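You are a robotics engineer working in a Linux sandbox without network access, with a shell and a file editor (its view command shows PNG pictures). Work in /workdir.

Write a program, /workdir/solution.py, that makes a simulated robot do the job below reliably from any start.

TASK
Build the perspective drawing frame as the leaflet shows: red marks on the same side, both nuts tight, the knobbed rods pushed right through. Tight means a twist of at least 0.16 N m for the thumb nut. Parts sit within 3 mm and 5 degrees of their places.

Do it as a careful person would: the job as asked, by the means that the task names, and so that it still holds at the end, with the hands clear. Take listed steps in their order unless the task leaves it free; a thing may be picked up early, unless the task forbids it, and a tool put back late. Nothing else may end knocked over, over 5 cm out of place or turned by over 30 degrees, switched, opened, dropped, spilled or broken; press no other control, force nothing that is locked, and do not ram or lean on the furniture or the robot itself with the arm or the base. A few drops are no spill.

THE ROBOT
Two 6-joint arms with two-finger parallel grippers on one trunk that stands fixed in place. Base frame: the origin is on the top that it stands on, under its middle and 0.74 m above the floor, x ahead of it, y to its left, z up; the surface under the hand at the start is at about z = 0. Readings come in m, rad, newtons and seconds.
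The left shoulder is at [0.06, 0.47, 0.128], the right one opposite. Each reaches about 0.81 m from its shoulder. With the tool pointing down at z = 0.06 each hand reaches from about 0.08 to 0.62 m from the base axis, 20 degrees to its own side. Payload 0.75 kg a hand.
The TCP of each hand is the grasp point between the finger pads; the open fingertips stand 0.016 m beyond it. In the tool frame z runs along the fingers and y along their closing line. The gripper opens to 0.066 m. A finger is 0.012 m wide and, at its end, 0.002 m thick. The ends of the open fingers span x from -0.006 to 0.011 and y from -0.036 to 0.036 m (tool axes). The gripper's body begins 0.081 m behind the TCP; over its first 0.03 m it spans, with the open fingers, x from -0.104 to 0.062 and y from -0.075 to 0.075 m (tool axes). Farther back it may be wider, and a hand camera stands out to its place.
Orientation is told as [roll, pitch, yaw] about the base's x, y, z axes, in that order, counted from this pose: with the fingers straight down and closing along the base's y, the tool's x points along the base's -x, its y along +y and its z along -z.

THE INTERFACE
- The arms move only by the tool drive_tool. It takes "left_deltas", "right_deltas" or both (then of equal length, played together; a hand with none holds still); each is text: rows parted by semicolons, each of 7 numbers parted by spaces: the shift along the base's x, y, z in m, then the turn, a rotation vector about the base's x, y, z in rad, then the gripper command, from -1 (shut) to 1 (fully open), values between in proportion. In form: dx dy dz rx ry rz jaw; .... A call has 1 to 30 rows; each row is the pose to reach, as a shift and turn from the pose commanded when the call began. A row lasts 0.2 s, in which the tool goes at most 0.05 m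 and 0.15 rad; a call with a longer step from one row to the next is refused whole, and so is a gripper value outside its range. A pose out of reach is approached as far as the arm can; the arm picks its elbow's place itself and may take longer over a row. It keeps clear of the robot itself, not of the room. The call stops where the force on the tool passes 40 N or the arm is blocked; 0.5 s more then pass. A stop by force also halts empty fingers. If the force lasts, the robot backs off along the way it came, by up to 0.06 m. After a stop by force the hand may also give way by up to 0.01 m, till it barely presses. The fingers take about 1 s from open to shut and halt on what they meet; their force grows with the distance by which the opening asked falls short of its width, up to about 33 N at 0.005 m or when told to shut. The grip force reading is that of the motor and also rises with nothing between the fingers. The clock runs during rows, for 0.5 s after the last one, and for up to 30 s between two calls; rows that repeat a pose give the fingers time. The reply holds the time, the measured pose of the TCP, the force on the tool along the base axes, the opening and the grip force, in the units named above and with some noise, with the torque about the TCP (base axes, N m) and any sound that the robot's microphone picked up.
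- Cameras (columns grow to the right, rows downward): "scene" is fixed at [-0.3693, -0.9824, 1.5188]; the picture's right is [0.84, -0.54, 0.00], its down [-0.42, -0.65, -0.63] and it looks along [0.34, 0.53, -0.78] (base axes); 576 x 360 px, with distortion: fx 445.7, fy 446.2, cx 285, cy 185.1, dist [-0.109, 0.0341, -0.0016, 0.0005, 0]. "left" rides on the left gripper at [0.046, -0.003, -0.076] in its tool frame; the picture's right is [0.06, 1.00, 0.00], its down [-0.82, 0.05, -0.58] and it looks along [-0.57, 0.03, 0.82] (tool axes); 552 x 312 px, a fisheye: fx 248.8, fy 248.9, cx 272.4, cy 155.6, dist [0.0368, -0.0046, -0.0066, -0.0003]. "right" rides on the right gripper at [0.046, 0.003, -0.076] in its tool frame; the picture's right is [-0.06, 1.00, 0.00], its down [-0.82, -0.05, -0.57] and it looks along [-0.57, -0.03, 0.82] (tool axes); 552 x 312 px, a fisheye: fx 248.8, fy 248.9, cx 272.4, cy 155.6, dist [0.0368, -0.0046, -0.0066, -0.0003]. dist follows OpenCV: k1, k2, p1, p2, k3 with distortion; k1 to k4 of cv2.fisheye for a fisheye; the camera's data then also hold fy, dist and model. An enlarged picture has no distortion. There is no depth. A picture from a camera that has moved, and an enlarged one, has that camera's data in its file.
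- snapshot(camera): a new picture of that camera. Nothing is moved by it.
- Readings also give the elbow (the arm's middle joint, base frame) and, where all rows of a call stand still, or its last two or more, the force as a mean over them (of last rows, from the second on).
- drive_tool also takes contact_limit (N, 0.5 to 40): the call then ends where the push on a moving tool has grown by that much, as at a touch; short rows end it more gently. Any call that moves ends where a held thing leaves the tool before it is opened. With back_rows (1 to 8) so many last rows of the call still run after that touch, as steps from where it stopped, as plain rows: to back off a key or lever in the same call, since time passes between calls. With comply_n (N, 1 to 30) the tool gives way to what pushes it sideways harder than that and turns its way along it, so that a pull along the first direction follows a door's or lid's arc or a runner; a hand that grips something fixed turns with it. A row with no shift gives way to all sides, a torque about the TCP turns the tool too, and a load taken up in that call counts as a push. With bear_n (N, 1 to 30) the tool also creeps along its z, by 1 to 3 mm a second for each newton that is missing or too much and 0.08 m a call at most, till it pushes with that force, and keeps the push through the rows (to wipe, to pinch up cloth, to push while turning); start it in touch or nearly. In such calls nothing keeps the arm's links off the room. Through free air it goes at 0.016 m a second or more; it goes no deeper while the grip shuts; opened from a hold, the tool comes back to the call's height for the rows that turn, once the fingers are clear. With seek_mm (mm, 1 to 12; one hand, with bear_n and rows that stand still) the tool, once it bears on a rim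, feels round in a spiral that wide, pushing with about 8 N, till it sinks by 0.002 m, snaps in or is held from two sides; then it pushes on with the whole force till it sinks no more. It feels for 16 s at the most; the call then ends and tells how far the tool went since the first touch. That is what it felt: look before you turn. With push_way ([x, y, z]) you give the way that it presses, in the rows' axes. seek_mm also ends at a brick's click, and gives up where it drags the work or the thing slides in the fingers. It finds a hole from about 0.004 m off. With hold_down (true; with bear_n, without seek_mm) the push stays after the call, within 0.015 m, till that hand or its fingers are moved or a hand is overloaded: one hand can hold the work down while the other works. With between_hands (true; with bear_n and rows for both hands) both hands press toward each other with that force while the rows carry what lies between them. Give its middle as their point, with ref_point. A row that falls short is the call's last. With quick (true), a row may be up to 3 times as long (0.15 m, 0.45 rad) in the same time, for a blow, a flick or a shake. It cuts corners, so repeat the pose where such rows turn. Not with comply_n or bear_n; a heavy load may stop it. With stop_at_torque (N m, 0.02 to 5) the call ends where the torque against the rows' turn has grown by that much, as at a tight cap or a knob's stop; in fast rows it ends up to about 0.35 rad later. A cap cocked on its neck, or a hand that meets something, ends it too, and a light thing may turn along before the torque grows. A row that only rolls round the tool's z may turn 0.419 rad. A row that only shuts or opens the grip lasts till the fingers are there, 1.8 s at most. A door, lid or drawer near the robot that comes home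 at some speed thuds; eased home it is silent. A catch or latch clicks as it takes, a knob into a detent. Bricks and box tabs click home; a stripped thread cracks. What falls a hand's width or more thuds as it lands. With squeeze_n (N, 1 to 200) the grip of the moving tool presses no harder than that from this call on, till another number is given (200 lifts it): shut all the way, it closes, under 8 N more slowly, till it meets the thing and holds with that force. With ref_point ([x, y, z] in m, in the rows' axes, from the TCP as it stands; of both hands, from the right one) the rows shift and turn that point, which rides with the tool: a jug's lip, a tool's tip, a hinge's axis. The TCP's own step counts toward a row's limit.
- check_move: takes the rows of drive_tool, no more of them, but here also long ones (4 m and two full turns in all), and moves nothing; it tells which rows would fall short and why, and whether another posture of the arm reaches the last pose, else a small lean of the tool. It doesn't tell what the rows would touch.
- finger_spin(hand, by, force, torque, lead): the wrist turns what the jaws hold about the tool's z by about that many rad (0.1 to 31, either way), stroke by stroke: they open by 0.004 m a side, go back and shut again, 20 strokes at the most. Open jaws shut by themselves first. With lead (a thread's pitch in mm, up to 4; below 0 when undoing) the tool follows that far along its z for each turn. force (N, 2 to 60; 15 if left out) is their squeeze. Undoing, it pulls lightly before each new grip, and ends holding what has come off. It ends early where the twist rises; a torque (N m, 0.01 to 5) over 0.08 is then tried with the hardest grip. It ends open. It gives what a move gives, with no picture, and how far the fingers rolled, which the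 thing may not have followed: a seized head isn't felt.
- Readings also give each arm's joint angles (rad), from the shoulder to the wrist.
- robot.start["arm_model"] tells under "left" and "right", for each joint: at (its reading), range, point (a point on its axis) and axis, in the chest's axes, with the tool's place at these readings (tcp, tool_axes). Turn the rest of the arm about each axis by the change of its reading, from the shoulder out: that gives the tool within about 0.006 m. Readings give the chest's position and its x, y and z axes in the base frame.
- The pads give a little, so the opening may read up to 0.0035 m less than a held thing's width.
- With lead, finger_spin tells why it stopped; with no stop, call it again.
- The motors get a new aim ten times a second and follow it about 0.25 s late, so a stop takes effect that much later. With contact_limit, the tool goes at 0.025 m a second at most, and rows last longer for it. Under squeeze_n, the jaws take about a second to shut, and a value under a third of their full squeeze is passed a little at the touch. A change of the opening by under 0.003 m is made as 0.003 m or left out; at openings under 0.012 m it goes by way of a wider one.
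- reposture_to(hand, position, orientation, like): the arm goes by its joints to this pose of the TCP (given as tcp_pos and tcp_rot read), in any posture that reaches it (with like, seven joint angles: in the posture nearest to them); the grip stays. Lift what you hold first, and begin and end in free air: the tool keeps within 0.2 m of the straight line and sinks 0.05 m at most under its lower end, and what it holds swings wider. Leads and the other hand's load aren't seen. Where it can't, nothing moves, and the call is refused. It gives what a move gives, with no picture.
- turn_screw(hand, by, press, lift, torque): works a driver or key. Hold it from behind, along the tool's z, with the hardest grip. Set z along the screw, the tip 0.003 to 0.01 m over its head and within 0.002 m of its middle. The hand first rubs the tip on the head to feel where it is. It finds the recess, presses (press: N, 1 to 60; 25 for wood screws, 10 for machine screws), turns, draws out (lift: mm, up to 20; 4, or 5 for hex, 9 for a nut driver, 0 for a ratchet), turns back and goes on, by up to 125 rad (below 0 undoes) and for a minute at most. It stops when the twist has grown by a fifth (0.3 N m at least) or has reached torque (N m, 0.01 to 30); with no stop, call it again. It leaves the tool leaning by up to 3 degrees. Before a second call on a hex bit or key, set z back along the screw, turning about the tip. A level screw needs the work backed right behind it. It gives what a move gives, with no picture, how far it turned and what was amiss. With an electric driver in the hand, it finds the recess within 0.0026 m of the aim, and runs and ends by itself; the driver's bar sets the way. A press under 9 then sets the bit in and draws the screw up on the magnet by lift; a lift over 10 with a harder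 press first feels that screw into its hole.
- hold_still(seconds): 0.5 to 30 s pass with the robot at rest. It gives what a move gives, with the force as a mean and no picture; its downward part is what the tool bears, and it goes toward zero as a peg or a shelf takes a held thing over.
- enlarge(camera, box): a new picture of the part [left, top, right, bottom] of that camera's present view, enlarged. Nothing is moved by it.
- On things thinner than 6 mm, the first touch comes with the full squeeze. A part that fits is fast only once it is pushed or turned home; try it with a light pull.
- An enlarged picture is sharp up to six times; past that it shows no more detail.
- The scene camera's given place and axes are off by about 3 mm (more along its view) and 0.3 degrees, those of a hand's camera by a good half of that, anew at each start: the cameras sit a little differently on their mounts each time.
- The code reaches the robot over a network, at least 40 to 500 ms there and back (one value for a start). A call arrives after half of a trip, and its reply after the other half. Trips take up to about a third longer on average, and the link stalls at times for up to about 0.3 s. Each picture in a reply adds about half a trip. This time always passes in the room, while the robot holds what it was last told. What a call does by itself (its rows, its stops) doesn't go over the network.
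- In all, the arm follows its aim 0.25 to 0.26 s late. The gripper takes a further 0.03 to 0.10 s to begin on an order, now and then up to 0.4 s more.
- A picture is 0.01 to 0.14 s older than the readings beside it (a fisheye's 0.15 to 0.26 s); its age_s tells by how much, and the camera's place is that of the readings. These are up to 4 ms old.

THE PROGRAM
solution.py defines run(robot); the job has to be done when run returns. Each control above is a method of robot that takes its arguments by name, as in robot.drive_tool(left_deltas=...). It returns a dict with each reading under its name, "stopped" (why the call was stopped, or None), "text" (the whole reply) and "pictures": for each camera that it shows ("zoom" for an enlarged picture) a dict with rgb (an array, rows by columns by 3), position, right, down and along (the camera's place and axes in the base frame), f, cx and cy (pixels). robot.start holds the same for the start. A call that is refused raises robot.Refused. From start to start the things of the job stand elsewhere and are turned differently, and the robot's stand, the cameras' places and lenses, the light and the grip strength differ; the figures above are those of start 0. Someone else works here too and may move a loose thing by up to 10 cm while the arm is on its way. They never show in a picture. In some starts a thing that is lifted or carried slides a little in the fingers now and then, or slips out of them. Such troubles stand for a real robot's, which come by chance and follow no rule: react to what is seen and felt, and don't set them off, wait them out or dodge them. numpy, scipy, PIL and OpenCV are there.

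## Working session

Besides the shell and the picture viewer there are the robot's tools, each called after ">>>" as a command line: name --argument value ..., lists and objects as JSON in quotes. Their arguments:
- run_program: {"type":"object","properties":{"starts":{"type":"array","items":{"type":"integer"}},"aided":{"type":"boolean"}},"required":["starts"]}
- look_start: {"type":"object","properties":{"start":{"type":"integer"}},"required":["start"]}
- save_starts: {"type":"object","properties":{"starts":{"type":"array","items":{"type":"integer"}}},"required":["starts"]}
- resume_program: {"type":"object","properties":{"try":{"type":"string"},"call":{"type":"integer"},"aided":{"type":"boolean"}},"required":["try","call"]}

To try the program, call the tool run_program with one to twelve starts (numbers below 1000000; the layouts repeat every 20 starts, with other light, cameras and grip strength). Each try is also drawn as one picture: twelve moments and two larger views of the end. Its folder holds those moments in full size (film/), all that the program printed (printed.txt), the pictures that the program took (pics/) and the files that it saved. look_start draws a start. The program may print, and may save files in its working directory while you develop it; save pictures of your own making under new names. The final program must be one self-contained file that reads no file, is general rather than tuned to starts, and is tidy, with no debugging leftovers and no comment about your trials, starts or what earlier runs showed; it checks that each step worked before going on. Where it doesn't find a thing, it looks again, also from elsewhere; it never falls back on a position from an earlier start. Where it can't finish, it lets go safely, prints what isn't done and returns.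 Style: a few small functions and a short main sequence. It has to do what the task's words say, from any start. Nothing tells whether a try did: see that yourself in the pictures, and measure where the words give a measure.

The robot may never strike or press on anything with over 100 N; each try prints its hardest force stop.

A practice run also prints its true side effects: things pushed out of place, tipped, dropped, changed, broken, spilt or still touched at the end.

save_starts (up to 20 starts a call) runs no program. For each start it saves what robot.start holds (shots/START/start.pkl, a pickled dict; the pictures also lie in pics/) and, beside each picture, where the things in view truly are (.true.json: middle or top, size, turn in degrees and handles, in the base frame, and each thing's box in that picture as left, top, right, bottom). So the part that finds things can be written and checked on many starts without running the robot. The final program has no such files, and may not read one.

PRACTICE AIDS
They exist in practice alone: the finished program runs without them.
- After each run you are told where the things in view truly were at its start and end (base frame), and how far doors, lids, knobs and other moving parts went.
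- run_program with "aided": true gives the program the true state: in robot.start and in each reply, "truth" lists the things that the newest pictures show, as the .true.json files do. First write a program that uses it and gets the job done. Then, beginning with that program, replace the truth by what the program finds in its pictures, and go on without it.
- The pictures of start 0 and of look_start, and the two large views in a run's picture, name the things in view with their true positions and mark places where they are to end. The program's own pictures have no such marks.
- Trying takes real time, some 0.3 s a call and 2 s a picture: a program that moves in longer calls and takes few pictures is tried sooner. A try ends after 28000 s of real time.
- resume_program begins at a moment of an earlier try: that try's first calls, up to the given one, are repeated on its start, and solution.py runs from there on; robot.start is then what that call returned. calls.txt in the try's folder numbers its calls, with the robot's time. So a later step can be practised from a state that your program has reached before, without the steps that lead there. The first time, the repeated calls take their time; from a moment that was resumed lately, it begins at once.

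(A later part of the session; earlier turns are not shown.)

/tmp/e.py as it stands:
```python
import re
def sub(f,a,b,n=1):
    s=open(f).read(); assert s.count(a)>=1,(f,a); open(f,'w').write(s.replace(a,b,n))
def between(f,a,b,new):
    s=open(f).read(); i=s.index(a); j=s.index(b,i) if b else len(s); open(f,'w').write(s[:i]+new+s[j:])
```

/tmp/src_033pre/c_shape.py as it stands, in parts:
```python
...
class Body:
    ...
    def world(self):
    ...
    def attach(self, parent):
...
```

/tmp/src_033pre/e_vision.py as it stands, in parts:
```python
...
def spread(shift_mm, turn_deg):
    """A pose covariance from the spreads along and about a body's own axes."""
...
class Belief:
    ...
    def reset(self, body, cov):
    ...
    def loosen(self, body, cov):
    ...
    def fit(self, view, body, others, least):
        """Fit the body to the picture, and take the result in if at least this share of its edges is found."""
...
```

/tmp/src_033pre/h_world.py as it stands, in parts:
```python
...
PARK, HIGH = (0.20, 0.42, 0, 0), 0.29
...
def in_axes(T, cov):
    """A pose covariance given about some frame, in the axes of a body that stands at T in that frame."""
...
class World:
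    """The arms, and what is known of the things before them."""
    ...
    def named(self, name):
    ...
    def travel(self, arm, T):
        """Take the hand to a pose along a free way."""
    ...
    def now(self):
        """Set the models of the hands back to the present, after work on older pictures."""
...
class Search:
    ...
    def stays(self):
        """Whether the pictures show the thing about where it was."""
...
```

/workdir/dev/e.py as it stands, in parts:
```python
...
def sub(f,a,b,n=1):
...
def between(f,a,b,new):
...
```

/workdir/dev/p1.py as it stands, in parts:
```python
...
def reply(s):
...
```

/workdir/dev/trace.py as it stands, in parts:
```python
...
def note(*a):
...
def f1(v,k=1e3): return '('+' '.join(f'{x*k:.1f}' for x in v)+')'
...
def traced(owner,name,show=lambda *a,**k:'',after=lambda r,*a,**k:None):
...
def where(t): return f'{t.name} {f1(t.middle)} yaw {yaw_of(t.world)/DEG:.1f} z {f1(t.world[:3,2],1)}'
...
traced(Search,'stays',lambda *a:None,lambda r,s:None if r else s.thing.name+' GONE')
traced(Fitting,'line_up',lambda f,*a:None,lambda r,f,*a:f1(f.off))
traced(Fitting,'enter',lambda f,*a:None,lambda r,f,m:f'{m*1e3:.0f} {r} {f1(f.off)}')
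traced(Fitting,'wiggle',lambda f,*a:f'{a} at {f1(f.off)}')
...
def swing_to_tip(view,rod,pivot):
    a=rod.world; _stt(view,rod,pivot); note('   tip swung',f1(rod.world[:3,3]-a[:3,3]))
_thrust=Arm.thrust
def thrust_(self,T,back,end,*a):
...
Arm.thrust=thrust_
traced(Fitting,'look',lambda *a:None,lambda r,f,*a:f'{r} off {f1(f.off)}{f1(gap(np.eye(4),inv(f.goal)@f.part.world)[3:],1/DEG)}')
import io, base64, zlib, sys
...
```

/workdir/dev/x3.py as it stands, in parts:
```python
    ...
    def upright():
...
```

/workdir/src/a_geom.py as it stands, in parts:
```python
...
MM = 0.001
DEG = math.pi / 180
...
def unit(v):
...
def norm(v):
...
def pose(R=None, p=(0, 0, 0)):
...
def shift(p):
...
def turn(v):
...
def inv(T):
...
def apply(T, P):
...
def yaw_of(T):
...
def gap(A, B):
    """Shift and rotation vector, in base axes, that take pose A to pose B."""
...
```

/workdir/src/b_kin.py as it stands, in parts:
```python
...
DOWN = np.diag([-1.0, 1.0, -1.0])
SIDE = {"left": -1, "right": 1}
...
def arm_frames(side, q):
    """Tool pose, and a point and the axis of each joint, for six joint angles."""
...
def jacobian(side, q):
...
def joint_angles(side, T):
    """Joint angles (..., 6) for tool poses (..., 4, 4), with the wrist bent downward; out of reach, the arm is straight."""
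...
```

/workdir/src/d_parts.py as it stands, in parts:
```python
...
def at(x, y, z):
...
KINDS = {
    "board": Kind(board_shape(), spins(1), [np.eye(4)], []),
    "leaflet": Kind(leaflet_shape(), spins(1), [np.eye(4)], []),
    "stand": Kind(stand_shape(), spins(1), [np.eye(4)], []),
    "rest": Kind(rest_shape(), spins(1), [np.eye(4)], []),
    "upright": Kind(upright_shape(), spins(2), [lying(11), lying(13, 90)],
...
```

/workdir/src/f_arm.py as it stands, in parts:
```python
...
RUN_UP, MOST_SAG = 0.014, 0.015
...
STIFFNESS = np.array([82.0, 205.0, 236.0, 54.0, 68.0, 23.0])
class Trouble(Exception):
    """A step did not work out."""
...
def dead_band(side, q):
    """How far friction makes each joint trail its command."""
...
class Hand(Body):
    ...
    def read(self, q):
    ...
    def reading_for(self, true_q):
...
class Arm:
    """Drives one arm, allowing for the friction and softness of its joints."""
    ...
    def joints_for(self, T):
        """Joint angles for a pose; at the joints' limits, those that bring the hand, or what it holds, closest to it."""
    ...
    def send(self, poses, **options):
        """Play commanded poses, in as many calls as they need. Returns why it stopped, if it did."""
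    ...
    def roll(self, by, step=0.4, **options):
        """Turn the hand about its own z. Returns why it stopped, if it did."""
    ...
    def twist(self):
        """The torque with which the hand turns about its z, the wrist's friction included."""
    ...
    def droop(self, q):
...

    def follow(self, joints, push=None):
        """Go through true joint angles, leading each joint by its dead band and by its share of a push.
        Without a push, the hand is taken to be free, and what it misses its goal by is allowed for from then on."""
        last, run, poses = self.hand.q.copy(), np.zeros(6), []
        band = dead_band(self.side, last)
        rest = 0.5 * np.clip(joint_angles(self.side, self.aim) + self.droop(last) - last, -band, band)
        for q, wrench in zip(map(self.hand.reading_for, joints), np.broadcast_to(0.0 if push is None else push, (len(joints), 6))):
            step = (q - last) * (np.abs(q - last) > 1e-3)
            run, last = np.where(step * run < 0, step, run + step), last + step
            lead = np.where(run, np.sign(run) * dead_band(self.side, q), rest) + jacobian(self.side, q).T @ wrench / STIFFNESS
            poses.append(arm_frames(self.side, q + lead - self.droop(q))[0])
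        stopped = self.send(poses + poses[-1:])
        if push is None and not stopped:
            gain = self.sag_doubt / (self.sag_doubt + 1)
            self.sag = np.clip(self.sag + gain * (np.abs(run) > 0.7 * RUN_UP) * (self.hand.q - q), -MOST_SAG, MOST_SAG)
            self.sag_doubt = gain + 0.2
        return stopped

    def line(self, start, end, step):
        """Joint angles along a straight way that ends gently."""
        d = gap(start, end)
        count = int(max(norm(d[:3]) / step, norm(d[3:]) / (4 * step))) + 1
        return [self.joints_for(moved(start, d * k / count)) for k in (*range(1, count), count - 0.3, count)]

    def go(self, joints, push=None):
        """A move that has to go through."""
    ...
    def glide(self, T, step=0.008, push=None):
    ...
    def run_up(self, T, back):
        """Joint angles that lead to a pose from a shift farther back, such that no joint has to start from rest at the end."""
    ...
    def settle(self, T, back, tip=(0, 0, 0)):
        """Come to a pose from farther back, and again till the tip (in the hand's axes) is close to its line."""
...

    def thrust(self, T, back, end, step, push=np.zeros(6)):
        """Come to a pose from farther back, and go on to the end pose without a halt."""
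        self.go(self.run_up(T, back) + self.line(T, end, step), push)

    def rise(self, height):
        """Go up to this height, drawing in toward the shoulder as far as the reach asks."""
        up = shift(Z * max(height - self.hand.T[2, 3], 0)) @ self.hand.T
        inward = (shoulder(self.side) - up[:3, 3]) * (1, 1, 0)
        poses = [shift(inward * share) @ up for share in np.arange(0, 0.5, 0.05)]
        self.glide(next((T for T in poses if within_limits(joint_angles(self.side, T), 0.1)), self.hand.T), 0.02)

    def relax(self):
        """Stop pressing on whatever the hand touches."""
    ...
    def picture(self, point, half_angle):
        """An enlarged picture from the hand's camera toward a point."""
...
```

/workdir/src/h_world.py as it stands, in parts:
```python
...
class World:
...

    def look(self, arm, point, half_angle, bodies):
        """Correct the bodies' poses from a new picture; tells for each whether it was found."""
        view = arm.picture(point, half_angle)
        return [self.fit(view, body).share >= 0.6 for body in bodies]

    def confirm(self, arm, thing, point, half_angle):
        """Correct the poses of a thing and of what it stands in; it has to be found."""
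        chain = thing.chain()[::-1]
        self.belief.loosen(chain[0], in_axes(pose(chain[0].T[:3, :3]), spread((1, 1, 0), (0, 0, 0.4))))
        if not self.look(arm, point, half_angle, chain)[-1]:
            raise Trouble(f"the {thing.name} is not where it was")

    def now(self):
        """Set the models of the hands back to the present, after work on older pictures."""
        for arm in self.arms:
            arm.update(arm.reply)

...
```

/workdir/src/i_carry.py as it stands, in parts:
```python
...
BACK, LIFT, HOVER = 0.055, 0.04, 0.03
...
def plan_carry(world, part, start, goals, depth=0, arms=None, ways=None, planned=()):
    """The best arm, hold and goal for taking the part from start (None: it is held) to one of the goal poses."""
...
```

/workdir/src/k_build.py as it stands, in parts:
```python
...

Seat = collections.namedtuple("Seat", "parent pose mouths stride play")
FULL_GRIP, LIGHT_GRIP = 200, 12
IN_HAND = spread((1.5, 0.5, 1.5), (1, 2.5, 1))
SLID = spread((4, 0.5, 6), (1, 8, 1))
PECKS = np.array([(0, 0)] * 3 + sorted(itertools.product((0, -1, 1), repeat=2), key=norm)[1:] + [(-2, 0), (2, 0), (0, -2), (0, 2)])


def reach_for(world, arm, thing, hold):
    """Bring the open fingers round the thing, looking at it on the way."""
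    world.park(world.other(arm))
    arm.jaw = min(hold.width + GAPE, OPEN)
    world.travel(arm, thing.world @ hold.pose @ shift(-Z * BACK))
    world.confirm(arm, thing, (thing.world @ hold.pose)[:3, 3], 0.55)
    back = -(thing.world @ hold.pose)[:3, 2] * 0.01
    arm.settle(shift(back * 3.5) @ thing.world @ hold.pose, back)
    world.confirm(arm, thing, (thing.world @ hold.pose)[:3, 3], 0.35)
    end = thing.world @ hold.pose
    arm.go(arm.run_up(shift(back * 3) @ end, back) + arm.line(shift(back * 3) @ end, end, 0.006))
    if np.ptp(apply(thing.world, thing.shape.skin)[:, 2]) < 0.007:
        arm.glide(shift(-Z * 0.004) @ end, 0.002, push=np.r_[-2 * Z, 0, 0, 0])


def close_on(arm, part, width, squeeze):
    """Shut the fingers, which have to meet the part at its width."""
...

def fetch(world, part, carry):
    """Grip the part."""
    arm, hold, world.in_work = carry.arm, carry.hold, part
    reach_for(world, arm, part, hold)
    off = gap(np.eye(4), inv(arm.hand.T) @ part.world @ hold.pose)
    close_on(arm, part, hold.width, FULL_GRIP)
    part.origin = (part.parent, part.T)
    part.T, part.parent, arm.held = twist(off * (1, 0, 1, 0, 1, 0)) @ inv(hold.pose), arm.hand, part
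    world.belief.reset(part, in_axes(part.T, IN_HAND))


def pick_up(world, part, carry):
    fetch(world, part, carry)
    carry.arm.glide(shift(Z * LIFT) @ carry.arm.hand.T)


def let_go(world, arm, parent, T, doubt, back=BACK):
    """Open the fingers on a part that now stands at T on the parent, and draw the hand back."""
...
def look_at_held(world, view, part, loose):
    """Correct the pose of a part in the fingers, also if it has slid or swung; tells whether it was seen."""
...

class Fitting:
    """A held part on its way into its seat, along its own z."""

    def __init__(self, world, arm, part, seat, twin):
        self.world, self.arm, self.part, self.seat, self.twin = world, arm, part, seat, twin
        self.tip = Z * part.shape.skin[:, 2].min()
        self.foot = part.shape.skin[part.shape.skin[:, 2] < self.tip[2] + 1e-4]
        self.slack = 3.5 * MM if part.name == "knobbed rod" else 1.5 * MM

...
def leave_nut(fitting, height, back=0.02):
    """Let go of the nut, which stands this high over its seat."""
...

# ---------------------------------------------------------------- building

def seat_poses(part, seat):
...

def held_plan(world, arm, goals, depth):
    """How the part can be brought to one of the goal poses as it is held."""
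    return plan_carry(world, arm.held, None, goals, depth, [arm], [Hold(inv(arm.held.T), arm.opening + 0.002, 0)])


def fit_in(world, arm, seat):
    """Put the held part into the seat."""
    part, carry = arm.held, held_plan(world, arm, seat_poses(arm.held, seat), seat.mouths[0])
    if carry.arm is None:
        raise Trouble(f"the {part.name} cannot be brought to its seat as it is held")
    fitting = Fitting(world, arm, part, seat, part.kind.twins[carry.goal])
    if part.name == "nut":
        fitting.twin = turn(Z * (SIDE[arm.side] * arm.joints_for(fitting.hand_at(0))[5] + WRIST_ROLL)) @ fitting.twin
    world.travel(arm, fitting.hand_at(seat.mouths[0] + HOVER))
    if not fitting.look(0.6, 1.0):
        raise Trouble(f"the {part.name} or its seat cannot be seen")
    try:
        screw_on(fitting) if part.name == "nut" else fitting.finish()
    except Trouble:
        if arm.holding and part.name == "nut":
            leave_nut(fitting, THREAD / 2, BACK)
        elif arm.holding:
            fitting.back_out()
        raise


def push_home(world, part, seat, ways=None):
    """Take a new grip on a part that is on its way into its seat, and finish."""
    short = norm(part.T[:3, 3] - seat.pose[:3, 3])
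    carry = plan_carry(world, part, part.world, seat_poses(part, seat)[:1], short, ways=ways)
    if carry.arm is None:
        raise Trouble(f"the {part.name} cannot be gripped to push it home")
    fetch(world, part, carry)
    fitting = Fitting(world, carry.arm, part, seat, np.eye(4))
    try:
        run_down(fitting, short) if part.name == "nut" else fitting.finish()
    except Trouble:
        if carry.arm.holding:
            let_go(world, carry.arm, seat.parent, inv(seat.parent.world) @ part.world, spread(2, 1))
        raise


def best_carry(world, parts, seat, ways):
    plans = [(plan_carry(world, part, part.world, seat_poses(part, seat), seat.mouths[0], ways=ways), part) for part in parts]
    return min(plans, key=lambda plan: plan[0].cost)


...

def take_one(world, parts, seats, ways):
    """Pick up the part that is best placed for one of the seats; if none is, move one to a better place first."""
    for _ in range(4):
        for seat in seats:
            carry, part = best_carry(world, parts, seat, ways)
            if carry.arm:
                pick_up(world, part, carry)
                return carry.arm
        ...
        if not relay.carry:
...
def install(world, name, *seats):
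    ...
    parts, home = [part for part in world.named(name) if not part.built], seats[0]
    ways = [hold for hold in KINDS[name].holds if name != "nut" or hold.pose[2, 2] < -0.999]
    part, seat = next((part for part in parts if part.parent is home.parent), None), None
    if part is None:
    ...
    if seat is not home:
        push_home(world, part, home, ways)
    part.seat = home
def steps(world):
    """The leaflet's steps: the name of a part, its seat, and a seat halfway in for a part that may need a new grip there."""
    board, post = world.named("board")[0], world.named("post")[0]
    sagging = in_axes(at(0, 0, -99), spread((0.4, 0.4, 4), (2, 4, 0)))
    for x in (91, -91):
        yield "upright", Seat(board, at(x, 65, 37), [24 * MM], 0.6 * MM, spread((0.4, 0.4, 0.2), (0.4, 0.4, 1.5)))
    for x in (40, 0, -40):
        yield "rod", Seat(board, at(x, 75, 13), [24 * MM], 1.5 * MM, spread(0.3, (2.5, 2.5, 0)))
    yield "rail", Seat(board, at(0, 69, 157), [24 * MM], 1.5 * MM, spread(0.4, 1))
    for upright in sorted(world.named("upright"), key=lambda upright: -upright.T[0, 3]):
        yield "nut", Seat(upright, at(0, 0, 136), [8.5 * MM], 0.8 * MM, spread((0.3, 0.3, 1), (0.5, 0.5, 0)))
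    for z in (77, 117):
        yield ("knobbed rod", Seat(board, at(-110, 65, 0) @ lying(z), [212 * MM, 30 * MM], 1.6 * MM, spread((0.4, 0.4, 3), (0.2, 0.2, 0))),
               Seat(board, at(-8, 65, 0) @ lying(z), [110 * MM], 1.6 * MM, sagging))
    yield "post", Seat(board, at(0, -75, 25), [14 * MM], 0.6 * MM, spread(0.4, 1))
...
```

```bash
cd /workdir; cp -r src /tmp/src_034pre; cat > /tmp/ed.py <<'EOF'
exec(open('/workdir/dev/e.py').read())
between('f_arm','    def follow(self, joints, push=None):','    def line(self, start, end, step):','''    def commands(self, joints, push):
        """Poses to command for true joint angles, each joint led by its dead band and by its share of a push; and the joints' last runs."""
        last, run, poses = self.hand.q.copy(), np.zeros(6), []
        band = dead_band(self.side, last)
        rest = 0.5 * np.clip(joint_angles(self.side, self.aim) + self.droop(last) - last, -band, band)
        for q, wrench in zip(map(self.hand.reading_for, joints), np.broadcast_to(push, (len(joints), 6))):
            step = (q - last) * (np.abs(q - last) > 1e-3)
            run, last = np.where(step * run < 0, step, run + step), last + step
            lead = np.where(run, np.sign(run) * dead_band(self.side, q), rest) + jacobian(self.side, q).T @ wrench / STIFFNESS
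            poses.append(arm_frames(self.side, q + lead - self.droop(q))[0])
        return poses, run

    def follow(self, joints, push=None):
        """Go through true joint angles. Without a push the hand is taken to be free, and what it misses by is allowed for from then on."""
        poses, run = self.commands(joints, 0.0 if push is None else push)
        stopped = self.send(poses + poses[-1:])
        if push is None and not stopped:
            gain, miss = self.sag_doubt / (self.sag_doubt + 1), self.hand.q - self.hand.reading_for(joints[-1])
            self.sag = np.clip(self.sag + gain * (np.abs(run) > 0.7 * RUN_UP) * miss, -MOST_SAG, MOST_SAG)
            self.sag_doubt = gain + 0.2
        return stopped

    def feel(self, start, end):
        """Go along a line in short steps, till something holds the hand back; tells whether it got to the end."""
        joints, way, lags = self.line(start, end, 1.5 * MM), unit(gap(start, end)[:3]), []
        for q, command in zip(joints, self.commands(joints, 0.0)[0]):
            stopped = self.send([command])
            lags.append(gap(self.hand.T, arm_frames(self.side, q)[0])[:3] @ way)
            if stopped or lags[-1] > min(lags) + 2.5 * MM:
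                note('   feel stopped', f1(lags), f1(self.force, 1))
                return False
        note('   feel', f1(lags), f1(self.force, 1))
        return True

''')
between('f_arm','    def thrust(self, T, back, end, step','    def rise(self','')
between('h_world','    def confirm(self, arm, thing, point, half_angle):','    def now(self):','''    def nudged(self, thing, mm):
        """Allow for the thing having been nudged sideways by about this much."""
        self.belief.loosen(thing, in_axes(pose(thing.T[:3, :3]), spread((mm, mm, 0), (0, 0, 0.4 * mm))))

    def confirm(self, arm, thing, point, half_angle):
        """Correct the poses of a thing and of what it stands in; it has to be found."""
        view, chain = arm.picture(point, half_angle), thing.chain()[::-1]
        for mm in (1, 4):
            for body in chain[:-1] if mm == 1 and thing.parent else chain:
                self.nudged(body, mm)
            if [self.fit(view, body).share for body in chain][-1] >= 0.6:
                return
        raise Trouble(f"the {thing.name} is not where it was")

''')
between('k_build','def fetch(world, part, carry):','def pick_up(','''def fetch(world, part, carry):
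    """Grip the part."""
    arm, hold, world.in_work = carry.arm, carry.hold, part
    reach_for(world, arm, part, hold)
    off = gap(np.eye(4), inv(arm.hand.T) @ part.world @ hold.pose)
    close_on(arm, part, hold.width, FULL_GRIP)
    part.origin = (part.parent, part.T)
    part.T, part.parent, arm.held = twist(off * (1, 0, 1, 0, 1, 0)) @ inv(hold.pose), arm.hand, part
    world.belief.reset(part, in_axes(part.T, IN_HAND))


''')
s=open('/workdir/src/k_build.py').read()
a=s.index('class Fitting:'); b=s.index('# ---------------------------------------------------------------- building')
s=s[:a]+'''# ---------------------------------------------------------------- fitting a part into its seat

PECKS = np.array([(0, 0)] * 3 + sorted(itertools.product((0, -1, 1), repeat=2), key=norm)[1:] + [(-2, 0), (2, 0), (0, -2), (0, 2)])
PRESSES = ((3, 0, 1.5), (5, 0, 2.5), (6, 3, 3.5), (6, 6, 4), (9, 6, 4), (9, 3, 4.5), (12, 0, 4.5))  # N; mm of wiggle; mm left at most


class Fitting:
    """A held part on its way into its seat, along its own z."""

    slack = 1.5 * MM

    def __init__(self, world, arm, seat, twin):
        self.world, self.arm, self.part, self.seat, self.twin = world, arm, arm.held, seat, twin
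        skin = self.part.shape.skin
        self.tip, self.foot = Z * skin[:, 2].min(), skin[skin[:, 2] < skin[:, 2].min() + 1e-4]

    @property
    def goal(self):
        return self.seat.parent.world @ self.seat.pose @ self.twin

    @property
    def axis(self):
        return self.goal[:3, 2]

    @property
    def entrance(self):
        return apply(self.goal, self.tip + Z * self.seat.mouths[0])

    @property
    def short(self):
        """How far the part has yet to go, at the point of its foot that lags most."""
        return apply(inv(self.goal) @ self.part.world, self.foot)[:, 2].max() - self.tip[2]

    def past(self, mouth):
        return self.short < mouth - self.slack

    def hand_at(self, short, aside=(0, 0)):
        return self.goal @ shift((*aside, short)) @ inv(self.part.T)

    def push(self, force):
        return np.r_[-force * self.axis, 0, 0, 0]

    def look(self, half_angle, loose):
        """Correct the poses of the part and its seat; tells whether both were seen."""
        eye, grip = self.arm.camera.world[:3, 3], self.arm.hand.T[:3, 3]
        view = self.arm.picture(eye + unit(self.entrance - eye) + unit(grip - eye) * (half_angle > 0.4), half_angle)
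        self.world.nudged(self.seat.parent, 0.8 * self.seat.parent.built)
        marks = self.seat.parent.chain()[::-1] + [t for t in self.world.things if t.built and t.name in ("upright", "rail")]
        found = [self.world.fit(view, mark).share >= 0.6 for mark in dict.fromkeys(marks) if mark is not self.part]
        if "rod" in self.part.name and self.short > self.seat.mouths[0]:
            look_at_held(self.world, view, self.part, loose)
            swing_to_tip(view, self.part, grip)
        return look_at_held(self.world, view, self.part, loose) and any(found)

    def line_up(self, mouth, careful):
        """Bring the part just before a mouth of its seat, and look."""
        for half_angle, loose in ((0.6, 0.3), (0.3, 0.05)) if careful else ((0.35, 0.5),):
            tip = apply(self.part.T, self.tip) * (mouth == self.seat.mouths[0])
            self.arm.settle(self.hand_at(mouth + 0.001 + 2 * self.slack), self.axis * 0.009, tip)
            self.look(half_angle, loose)

    def peck(self, mouth, aside):
        """Push at a mouth, a little aside of its middle; tells whether the part went in."""
        start, end = self.hand_at(mouth + 0.003, aside), self.hand_at(mouth - 0.005, aside)
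        self.arm.go(self.arm.run_up(start, self.axis * 0.009) + self.arm.line(start, end, 0.002), self.push(0))
        return self.past(mouth - 0.0005)

    def enter(self, mouth):
        """Peck at a mouth and round it, till the part goes in."""
        for count, aside in enumerate(PECKS * self.seat.stride):
            self.line_up(mouth, careful=count % 4 == 0)
            if self.peck(mouth, aside):
                return True
        return False

    def wiggle(self, force, radius):
        """Circle under a push, so that the part frees itself where it has caught."""
        short, turns = self.short, np.linspace(0, 1, 24)
        ring = radius * np.minimum(4 * turns, 1)[:, None] * np.column_stack([f(4.5 * math.pi * turns) for f in (np.cos, np.sin)])
        self.arm.go([self.arm.joints_for(self.hand_at(short, aside)) for aside in [*ring, ring[-1] / 2, (0, 0)]], self.push(force))

    def press_home(self):
        """Push the part in, freeing it where it catches; tells whether it is seen to be home."""
        for force, radius, left in PRESSES:
            if not (self.past(self.seat.mouths[0]) or self.enter(self.seat.mouths[0])):
                return False
            if radius:
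                self.wiggle(force - 1, radius * MM)
            self.arm.glide(self.hand_at(0), 0.005, push=self.push(force))
            self.look(0.6, 1.0)
            if self.short < left * MM:
                return True
        return False

    def finish(self):
        """Let go of the part, which is in its seat, and see that it stays."""
        let_go(self.world, self.arm, self.seat.parent, self.seat.pose, self.seat.play)
        self.world.confirm(self.arm, self.part, self.entrance, 0.6)

    def back_out(self):
        """Draw the part out of its seat."""
        self.arm.relax()
        self.arm.glide(shift(self.axis * max(self.seat.mouths[0] + HOVER - self.short, 0)) @ self.arm.hand.T, push=self.push(0))


class Threading(Fitting):
    """A knobbed rod on its way through the uprights. It goes by feel, as a level push could slide the board."""

    slack = 3.5 * MM

    def look(self, half_angle, loose):
        return super().look(half_angle, 0.03 if self.past(self.seat.mouths[0]) else loose)

    def approach(self, short):
        if self.short > short + 2 * self.slack:
            self.arm.glide(self.hand_at(short))
            self.look(0.6, 1.0)

    def peck(self, mouth, aside):
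        start = self.hand_at(mouth + 2 * self.slack, aside)
        self.arm.go(self.arm.run_up(start, self.axis * 0.009), self.push(0))
        return self.arm.feel(start, self.hand_at(mouth - 3 * self.slack, aside))

    def press_home(self):
        for mouth in self.seat.mouths:
            if not self.past(mouth):
                self.approach(mouth + HOVER)
                if not self.enter(mouth):
                    return False
        self.approach(0.02)
        self.arm.feel(self.arm.hand.T, self.hand_at(-self.slack))
        self.look(0.6, 1.0)
        return self.short < 2 * self.slack


WRIST_ROLL, PITCH, THREAD, NUT_GAPE = 2.8, 1 * MM, 6.8 * MM, 50 * MM
TIGHT, WRIST_FRICTION, MARGIN = 0.16, 0.12, 0.06


class Screwing(Fitting):
    """A thumb nut on its way down its stud."""

    height, stud_end = THREAD, 0

    def peck(self, mouth, aside):
        """The nut is on if the hand sinks deeper than it did on the stud's end."""
        super().peck(mouth, aside)
        level = arm_frames(self.arm.side, self.arm.hand.q)[0][2, 3]
        self.stud_end = max(self.stud_end, level)
        note('   nut level %.1f below %.1f' % (level * 1e3, (self.stud_end - level) * 1e3))
        return level < self.stud_end - 1.3 * MM

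    def press_home(self):
        mouth = self.seat.mouths[0]
        self.line_up(mouth, careful=False)
        self.peck(mouth, (0, 4.5 * MM))
        return self.enter(mouth)

    def leave(self, back):
        let_go(self.world, self.arm, self.seat.parent, self.seat.pose @ shift(Z * self.height), self.seat.play, back)

    def grip_anew(self, roll, squeeze):
        """Let go, roll the wrist and grip the nut again."""
        arm, nut = self.arm, self.part
        self.leave(0.02)
        arm.jaw = NUT_GAPE
        arm.roll(roll)
        self.world.confirm(arm, nut, nut.middle, 0.4)
        heading = turn(Z * (yaw_of(inv(nut.world) @ arm.hand.T) - math.pi))
        arm.settle(nut.world @ at(0, 0, 20) @ heading @ pose(DOWN), self.axis * 0.012)
        close_on(arm, nut, 24 * MM, squeeze)
        nut.origin, arm.held = (nut.parent, nut.T), nut
        nut.attach(arm.hand)
        arm.follow(arm.line(arm.hand.T, shift(-Z * PITCH) @ arm.hand.T, 0.008), self.push(1))

    def tighten(self):
        """Turn on in small steps till the twist is ample or the knurl starts to slip; tells whether the nut is tight."""
        arm, felt, narrowest = self.arm, [0, 0, 0], self.arm.opening
        while len(felt) < 45 and felt[-3] < TIGHT + WRIST_FRICTION + MARGIN and arm.opening < narrowest + 0.45 * MM:
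            if arm.roll(0.035):
                break
            felt, narrowest = sorted(felt + [arm.twist]), min(narrowest, arm.opening)
            note('      tw %.2f' % arm.twist, 'q6 %.1f' % (arm.hand.q[5] / DEG), arm.reply.get('sound'), arm.opening)
        return felt[-3] > TIGHT + WRIST_FRICTION

    def finish(self):
        """Spin the nut down with a light grip, and tighten it with the full one on the same flats of its knurl."""
        arm = self.arm
        arm.grip(0, squeeze_n=LIGHT_GRIP)
        for _ in range(14):
            first = arm.rolled
            seated = arm.roll(WRIST_ROLL - first, 0.25, stop_at_torque=0.05)
            self.height = max(self.height - (arm.rolled - first) / (2 * math.pi) * PITCH, 0)
            note('   stroke', f1(self.off), 'op', arm.opening, 'tw %.2f' % arm.twist, 'height %.1f' % (self.height * 1e3), seated)
            if seated:
                self.grip_anew(-math.pi * (arm.rolled > 0.5), FULL_GRIP)
                if self.tighten():
                    note('TIGHT', 'TOO HIGH' if self.height > 2.5 * MM else '')
                    self.height = 0
                    return self.leave(BACK)
            self.grip_anew(-WRIST_ROLL - arm.rolled, LIGHT_GRIP)
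        self.leave(BACK)
        raise Trouble("a nut does not get tight")


FITTINGS = {"knobbed rod": Threading, "nut": Screwing}


'''+s[b:]
s=s.replace('''PECKS = np.array([(0, 0)] * 3 + sorted(itertools.product((0, -1, 1), repeat=2), key=norm)[1:] + [(-2, 0), (2, 0), (0, -2), (0, 2)])


def reach_for''','''

def reach_for''')
open('/workdir/src/k_build.py','w').write(s)
between('k_build','def fit_in(world, arm, seat):','def best_carry(','''def fit_in(world, arm, seat):
    """Put the held part into the seat."""
    part, carry = arm.held, held_plan(world, arm, seat_poses(arm.held, seat), seat.mouths[0])
    if carry.arm is None:
        raise Trouble(f"the {part.name} cannot be brought to its seat as it is held")
    fitting = FITTINGS.get(part.name, Fitting)(world, arm, seat, part.kind.twins[carry.goal])
    if part.name == "nut":
        fitting.twin = turn(Z * (SIDE[arm.side] * arm.joints_for(fitting.hand_at(0))[5] + WRIST_ROLL)) @ fitting.twin
    world.travel(arm, fitting.hand_at(seat.mouths[0] + HOVER))
    try:
        if not fitting.look(0.6, 1.0):
            raise Trouble(f"the {part.name} or its seat cannot be seen")
        if not fitting.press_home():
            raise Trouble(f"the {part.name} does not go into its seat")
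    except Trouble:
        if arm.holding:
            fitting.back_out()
        elif fitting.past(seat.mouths[0]):
            part.origin = (seat.parent, seat.pose @ shift(Z * fitting.short * (fitting.axis[2] < 0.5)))
        raise
    fitting.finish()


def push_home(world, part, seat, ways=None):
    """Take a new grip on a part that is on its way into its seat, and finish. If it is not through all mouths, it starts anew."""
    short, origin = norm(part.T[:3, 3] - seat.pose[:3, 3]), part.origin
    anew = len(seat.mouths) > 1 and short > seat.mouths[-1] / 2
    carry = plan_carry(world, part, part.world, seat_poses(part, seat)[:1], seat.mouths[0] if anew else short, ways=ways)
    if carry.arm is None:
        raise Trouble(f"the {part.name} cannot be gripped to push it home")
    fetch(world, part, carry)
    fitting = FITTINGS.get(part.name, Fitting)(world, carry.arm, seat, np.eye(4))
    if anew:
        carry.arm.glide(fitting.hand_at(fitting.short), 0.002, push=fitting.push(0))
        fitting.back_out()
        part.origin = origin
        return fit_in(world, carry.arm, seat)
    fitting.height = short
    with contextlib.suppress(Trouble):
        if part.name == "nut" or fitting.press_home():
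            return fitting.finish()
    if carry.arm.holding:
        let_go(world, carry.arm, seat.parent, inv(seat.parent.world) @ part.world, spread(2, 1))
    raise Trouble(f"the {part.name} cannot be pushed home")


''')
sub('k_build','''    for upright in sorted(world.named("upright"), key=lambda upright: -upright.T[0, 3]):
        yield "nut", Seat(upright, at(0, 0, 136), [8.5 * MM], 0.8 * MM, spread((0.3, 0.3, 1), (0.5, 0.5, 0)))
''','''    for x in (91, -91):
        yield "nut", Seat(rail, at(x, -4, 16), [8.5 * MM], 1.3 * MM, spread((0.4, 0.4, 1), (0.5, 0.5, 0)))
''')
sub('k_build','''board, post = world.named("board")[0], world.named("post")[0]''','''board, rail, post = (world.named(name)[0] for name in ("board", "rail", "post"))''')
t='/workdir/dev/trace.py'
between(t,"_thrust=Arm.thrust","traced(Fitting,'look'","""for C in (Fitting,Threading): traced(C,'peck',lambda f,*a:None,lambda r,f,m,a:f'{f.part.name} aside {f1(a)} {r} {f1(f.off)}')
traced(Threading,'press_home',lambda f,*a:None,lambda r,f:f'{r} {f1(f.off)}')
traced(Fitting,'back_out',lambda f:f1(f.off))
""")
sub(t,"traced(Fitting,'line_up',lambda f,*a:None,lambda r,f,*a:f1(f.off))\n","")
EOF
python3 /tmp/ed.py; cat dev/e.py; grep -n "thrust\|\.look(" src/*.py | grep -v "self.look\|fitting.look"; cat src/j_board.py | sed -n 139,173p; cat dev/p1.py | head -50
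```

```text
import re
def _p(f): return f if '/' in f else f'/workdir/src/{f}.py'
def sub(f,a,b,n=1):
    f=_p(f); s=open(f).read(); assert s.count(a)>=1,(f,a); open(f,'w').write(s.replace(a,b,n))
def between(f,a,b,new):
    f=_p(f); s=open(f).read(); i=s.index(a); j=s.index(b,i) if b else len(s); open(f,'w').write(s[:i]+new+s[j:])
src/k_build.py:221:        return super().look(half_angle, 0.03 if self.past(self.seat.mouths[0]) else loose)
def push_board(world, board, stroke):
    """Make one stroke with the shut fingers against the board's side, and see where the board has gone."""
    arm, spot = world.arms[list(SIDE).index(stroke.side)], stroke.spot
    hand, clear = pushing_hand(spot, stroke.pusher), pushing_hand(spot, stroke.pusher, STAND_OFF)
    world.park(world.other(arm))
    arm.jaw = 0
    world.travel(arm, shift(Z * BACK) @ board.T @ clear)
    world.confirm(arm, board, apply(board.T, spot[:3, 3]), 0.7)
    arm.settle(board.T @ clear, Z * 0.012)
    arm.glide(board.T @ hand, 0.005)
    boards = board.T @ inv(flat(*stroke.track[0])) @ board_poses(stroke.track)
    boards = [boards[0]] * 6 + [moved(A, gap(A, B) * k / 5) for A, B in zip(boards, boards[1:]) for k in range(1, 6)]
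    arm.follow([arm.joints_for(T @ hand) for T in boards],
               [np.r_[sliding_force(T, spot) * min(k / 6, 1), 0, 0, 0] for k, T in enumerate(boards, 1)])
    board.T = min(boards, key=lambda T: norm(gap(T @ hand, arm.hand.T)[:2]))
    world.belief.loosen(board, ON_TOP * 2)
    arm.relax()
    arm.glide(shift(-STAND_OFF * (board.T @ spot)[:3, 0]) @ arm.hand.T)
    arm.rise(arm.hand.T[2, 3] + BACK)
    world.confirm(arm, board, apply(board.T, spot[:3, 3]), 0.7)


def move_board(world):
    """Make a stroke toward the work pose, or set aside a small part that is in the way; tells whether there was a need."""
    board = world.named("board")[0]
    loose = [thing for thing in world.things if thing.kind.holds and thing.parent is None]
    cost, strokes = plan_strokes(board, world.obstacles(board))
    if cost > 3:
        easy, unhindered = plan_strokes(board, [body for body in world.obstacles(board) if body not in loose])
        swept = [Body("board", board.shape, flat(*state)) for stroke in unhindered for state in stroke.track[1:]]
        if easy < cost - 3 and any(set_aside(world, part, swept + [Body("frame", FRAME, parent=swept[-1])]) for part in loose):
            return True
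    if strokes:
        push_board(world, board, strokes[0])
    return bool(strokes) or any(set_aside(world, part, [Body("frame", FRAME, parent=board)]) for part in loose)
from tw import *
import traceback
S.DROOP[:]=0; S.dead_band=lambda s,q:np.zeros(6); S.STIFFNESS[:]=1e9
S.World.look=lambda self,arm,p,h,b:[True]*len(b)
S.Fitting.off=0; S.note=S.f1=S.d6=lambda *a:None
S.run_down=lambda f,h:S.leave_nut(f,0,S.BACK); S.look_at_held=lambda *a:True; S.Fitting.look=lambda *a:True; S.World.fit=lambda *a:type('F',(),dict(share=1,seen=100)); S.persist=lambda w,a,*k:a(w,*k)
f0=S.fetch; out=[]
def tilt(h): return round(math.copysign(angle(h.pose[:3,2],-Z),-h.pose[2,0])/DEG)
def fetch(W,part,c):
    W.robot.width=c.hold.width-0.002; out.append(f'{part.name[:3]}:{c.arm.side[0]}{tilt(c.hold)}/{c.cost:.1f}'); f0(W,part,c)
S.fetch=fetch
p0=S.put_down
def put_down(W,arm,goal): out.append(f'>({goal[0,3]*1e3:.0f},{goal[1,3]*1e3:.0f},{goal[2,3]*1e3:.0f})'); p0(W,arm,goal)
S.put_down=put_down
r0=Mock.reply
def reply(s):
    r=r0(s)
    for k in SIDE:
        if r[k+'_opening']<1e-4: r[k+'_opening']=getattr(s,'width') if 'width' in s.__dict__ else 0
    return r
Mock.reply=reply
for s in map(int,sys.argv[1:]):
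    W=true_world(s); out.clear(); t0=time.time()
    try:
        S.bring_board(W); b=W.named('board')[0].T; out.append(f'B({b[0,3]*1e3:.0f},{b[1,3]*1e3:.0f},{yaw_of(b)/DEG:.0f}) {time.time()-t0:.0f}s'); S.build(W); S.true_up(W); S.withdraw(W)
    except S.Trouble as e: out.append('TROUBLE '+str(e))
    except Exception: traceback.print_exc()
    print(s,' '.join(out),f'| {time.time()-t0:.0f}s sim {W.robot.time:.0f}',flush=True)
```

```bash
cd /workdir; cat > /tmp/ed.py <<'EOF'
exec(open('/workdir/dev/e.py').read())
between('h_world','    def look(self, arm, point, half_angle, bodies):','    def nudged(','')
p='/workdir/dev/p1.py'
sub(p,"S.World.look=lambda self,arm,p,h,b:[True]*len(b)","S.World.confirm=lambda *a:None")
sub(p,"S.run_down=lambda f,h:S.leave_nut(f,0,S.BACK); ","S.Screwing.finish=lambda f:(setattr(f,'height',0),f.leave(S.BACK)); S.Screwing.peck=S.Fitting.peck; ")
EOF
python3 /tmp/ed.py; cat dev/mk.sh; dev/mk.sh dev/trace.py; cd dev; head -20 tw.py; (OMP_NUM_THREADS=1 python3 p1.py 0 & OMP_NUM_THREADS=1 python3 p1.py 1; wait)
```

```text
#!/bin/bash
cd /workdir; cat src/[a-y]_*.py dev/log.py "$@" > solution.py; python3 -m py_compile solution.py
"""A world set up from the truth, with the kinematic mock."""
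from mock import *
import json
def true_world(s):
    m=Mock(s); W=World(m); tr=m.start['truth']
    for t in tr:
        n=next((k for k in ('board','stand','rest','rail','leaflet','nut','post') if k in t['name']),None)
        if not n: continue
        T=flat(*t['centre'][:2],t['yaw']*DEG)
        if n=='post': T=T@at(0,0,14) if t['tilt']<45 else T@at(-16.5,0,0)@(lying(8,90) if t['foot_top_z'][1]<0.019 else lying(11))
        b=Thing(n,T); W.things.append(b); W.belief.reset(b,ON_TOP)
        for k,P in STOCK.get(n,[]): p=Thing(k,P,b); W.things.append(p); W.belief.reset(p,SLACK[k])
    for a in W.arms: a.glide(overhead(a.side,*PARK),0.02)
    return W
1 rai:r0/2.8 >(70,-150,0) B(225,28,-92) 9s upr:l16/0.6 upr:l0/0.0 rod:l8/0.1 rod:l0/0.0 rod:l0/0.0 rai:r-12/2.1 nut:r0/2.1 nut:r0/2.1 >(190,-0,25) nut:l0/2.1 kno:r-60/5.6 kno:r-70/1.3 kno:r-45/2.1 pos:l0/0.3 pee:l16/0.5 | 57s sim 823
0 B(221,-36,-102) 93s upr:l32/3.4 upr:l0/0.0 rod:l24/1.6 rod:l16/0.6 rod:l8/0.1 rai:r0/1.4 nut:r0/2.1 nut:r0/2.1 >(190,-0,25) nut:l0/2.3 kno:r-70/3.2 TROUBLE the knobbed rod cannot be gripped to push it home | 128s sim 586
```

```bash
cd /workdir; cat > /tmp/ed.py <<'EOF'
exec(open('/workdir/dev/e.py').read())
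between('k_build','def push_home(world, part, seat, ways=None):','def best_carry(','''def push_home(world, part, seat, halfway=None):
    """Take a new grip on a part that is on its way into its seat, and finish."""
    short = norm(part.T[:3, 3] - seat.pose[:3, 3])
    carry = plan_carry(world, part, part.world, seat_poses(part, seat)[:1], short, ways=fitting_holds(part.name))
    if carry.arm is None:
        raise Trouble(f"the {part.name} cannot be gripped to push it home")
    fetch(world, part, carry)
    world.belief.reset(part, in_axes(part.T, IN_HAND / 10))
    arm, fitting = carry.arm, FITTINGS.get(part.name, Fitting)(world, carry.arm, seat, np.eye(4))
    with contextlib.suppress(Trouble):
        if fitting.go_on():
            return fitting.finish()
    if arm.holding and halfway:
        fitting.seat = halfway
        arm.glide(fitting.hand_at(0), push=fitting.push(0))
        fitting.finish()
    elif arm.holding:
        let_go(world, arm, seat.parent, inv(seat.parent.world) @ part.world, spread(2, 1))
    raise Trouble(f"the {part.name} cannot be pushed home")


''')
sub('k_build','''def held_plan(world, arm, goals, depth):''','''def fitting_holds(name):
    """The holds with which a part can be built in: a nut has to turn with the wrist."""
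    return [hold for hold in KINDS[name].holds if name != "nut" or hold.pose[2, 2] < -0.999]


def held_plan(world, arm, goals, depth):''')
sub('k_build','''    ways = [hold for hold in KINDS[name].holds if name != "nut" or hold.pose[2, 2] < -0.999]
''','')
sub('k_build','take_one(world, parts, seats, ways)\n        part','take_one(world, parts, seats, fitting_holds(name))\n        part')
sub('k_build','push_home(world, part, home, ways)','push_home(world, part, *seats)')
sub('k_build','''    def finish(self):
        """Let go of the part, which is in its seat, and see that it stays."""
        let_go(self.world, self.arm, self.seat.parent, self.seat.pose, self.seat.play)
''','''    def go_on(self):
        """Like press_home, for a part that has been gripped anew in its seat."""
        return self.press_home()

    def finish(self):
        """Let go of the part, which is in its seat, and see that it stays."""
        let_go(self.world, self.arm, self.seat.parent, self.seat.pose @ self.seat.sag, self.seat.play)
''')
sub('k_build','''        return self.short < 2 * self.slack

''','''        return self.short < 2 * self.slack

    def go_on(self):
        """The rod is set level first, as it would bind in its hole."""
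        self.arm.glide(self.hand_at(self.short), 0.002)
        return self.press_home()

''')
sub('k_build','''    def leave(self, back):''','''    def go_on(self):
        self.height = norm(self.part.origin[1][:3, 3] - self.seat.pose[:3, 3])
        return True

    def leave(self, back):''')
sub('k_build','''"parent pose mouths stride play")''','''"parent pose mouths stride play sag", defaults=[np.eye(4)])''')
sub('k_build','''    sagging = in_axes(at(0, 0, -99), spread((0.4, 0.4, 4), (2, 4, 0)))
''','''    in_one_hole = in_axes(at(0, 0, -99), spread((0.4, 0.4, 3), (2, 0.7, 0))), at(0, 0, 99) @ turn(Y * 5 * DEG) @ at(0, 0, -99)
''')
sub('k_build','[110 * MM], 1.6 * MM, sagging))','[110 * MM], 1.6 * MM, *in_one_hole))')
sub('h_world','''        for mm in (1, 4):
            for body in chain[:-1] if mm == 1 and thing.parent else chain:
                self.nudged(body, mm)
            if [self.fit(view, body).share for body in chain][-1] >= 0.6:
                return
''','''        for mm, loose in ((1, 0), (4, 1)):
            for body in chain[:-1] or chain:
                self.nudged(body, mm)
            self.belief.loosen(thing, spread(3, 2) * loose * bool(thing.parent))
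            if [self.fit(view, body).share for body in chain][-1] >= 0.6:
                return
''')
EOF
python3 /tmp/ed.py; dev/mk.sh dev/trace.py; cd dev; (OMP_NUM_THREADS=1 python3 p1.py 0 & OMP_NUM_THREADS=1 python3 p1.py 15; wait)
```

```text
15 nut:r0/2.1 >(350,-75,0) B(205,30,-90) 8s upr:l16/0.5 upr:l0/0.0 rod:l8/0.1 rod:l0/0.0 rod:l0/0.0 rai:r-12/2.1 nut:r0/2.1 nut:r30/5.9 >(190,0,25) nut:l0/3.1 kno:r-70/3.4 kno:r-45/2.1 kno:r-70/1.4 kno:r-45/2.1 pos:l45/9.1 pos:l0/0.0 pee:l16/0.5 | 64s sim 839
0 B(221,-36,-102) 92s upr:l32/3.4 upr:l0/0.0 rod:l24/1.6 rod:l16/0.6 rod:l8/0.1 rai:r0/1.4 nut:r0/2.1 nut:r0/2.1 >(190,-0,25) nut:l0/2.3 kno:r-70/3.2 kno:r-53/2.8 kno:r-45/2.4 pos:l0/0.0 pee:l16/0.5 | 135s sim 860
```

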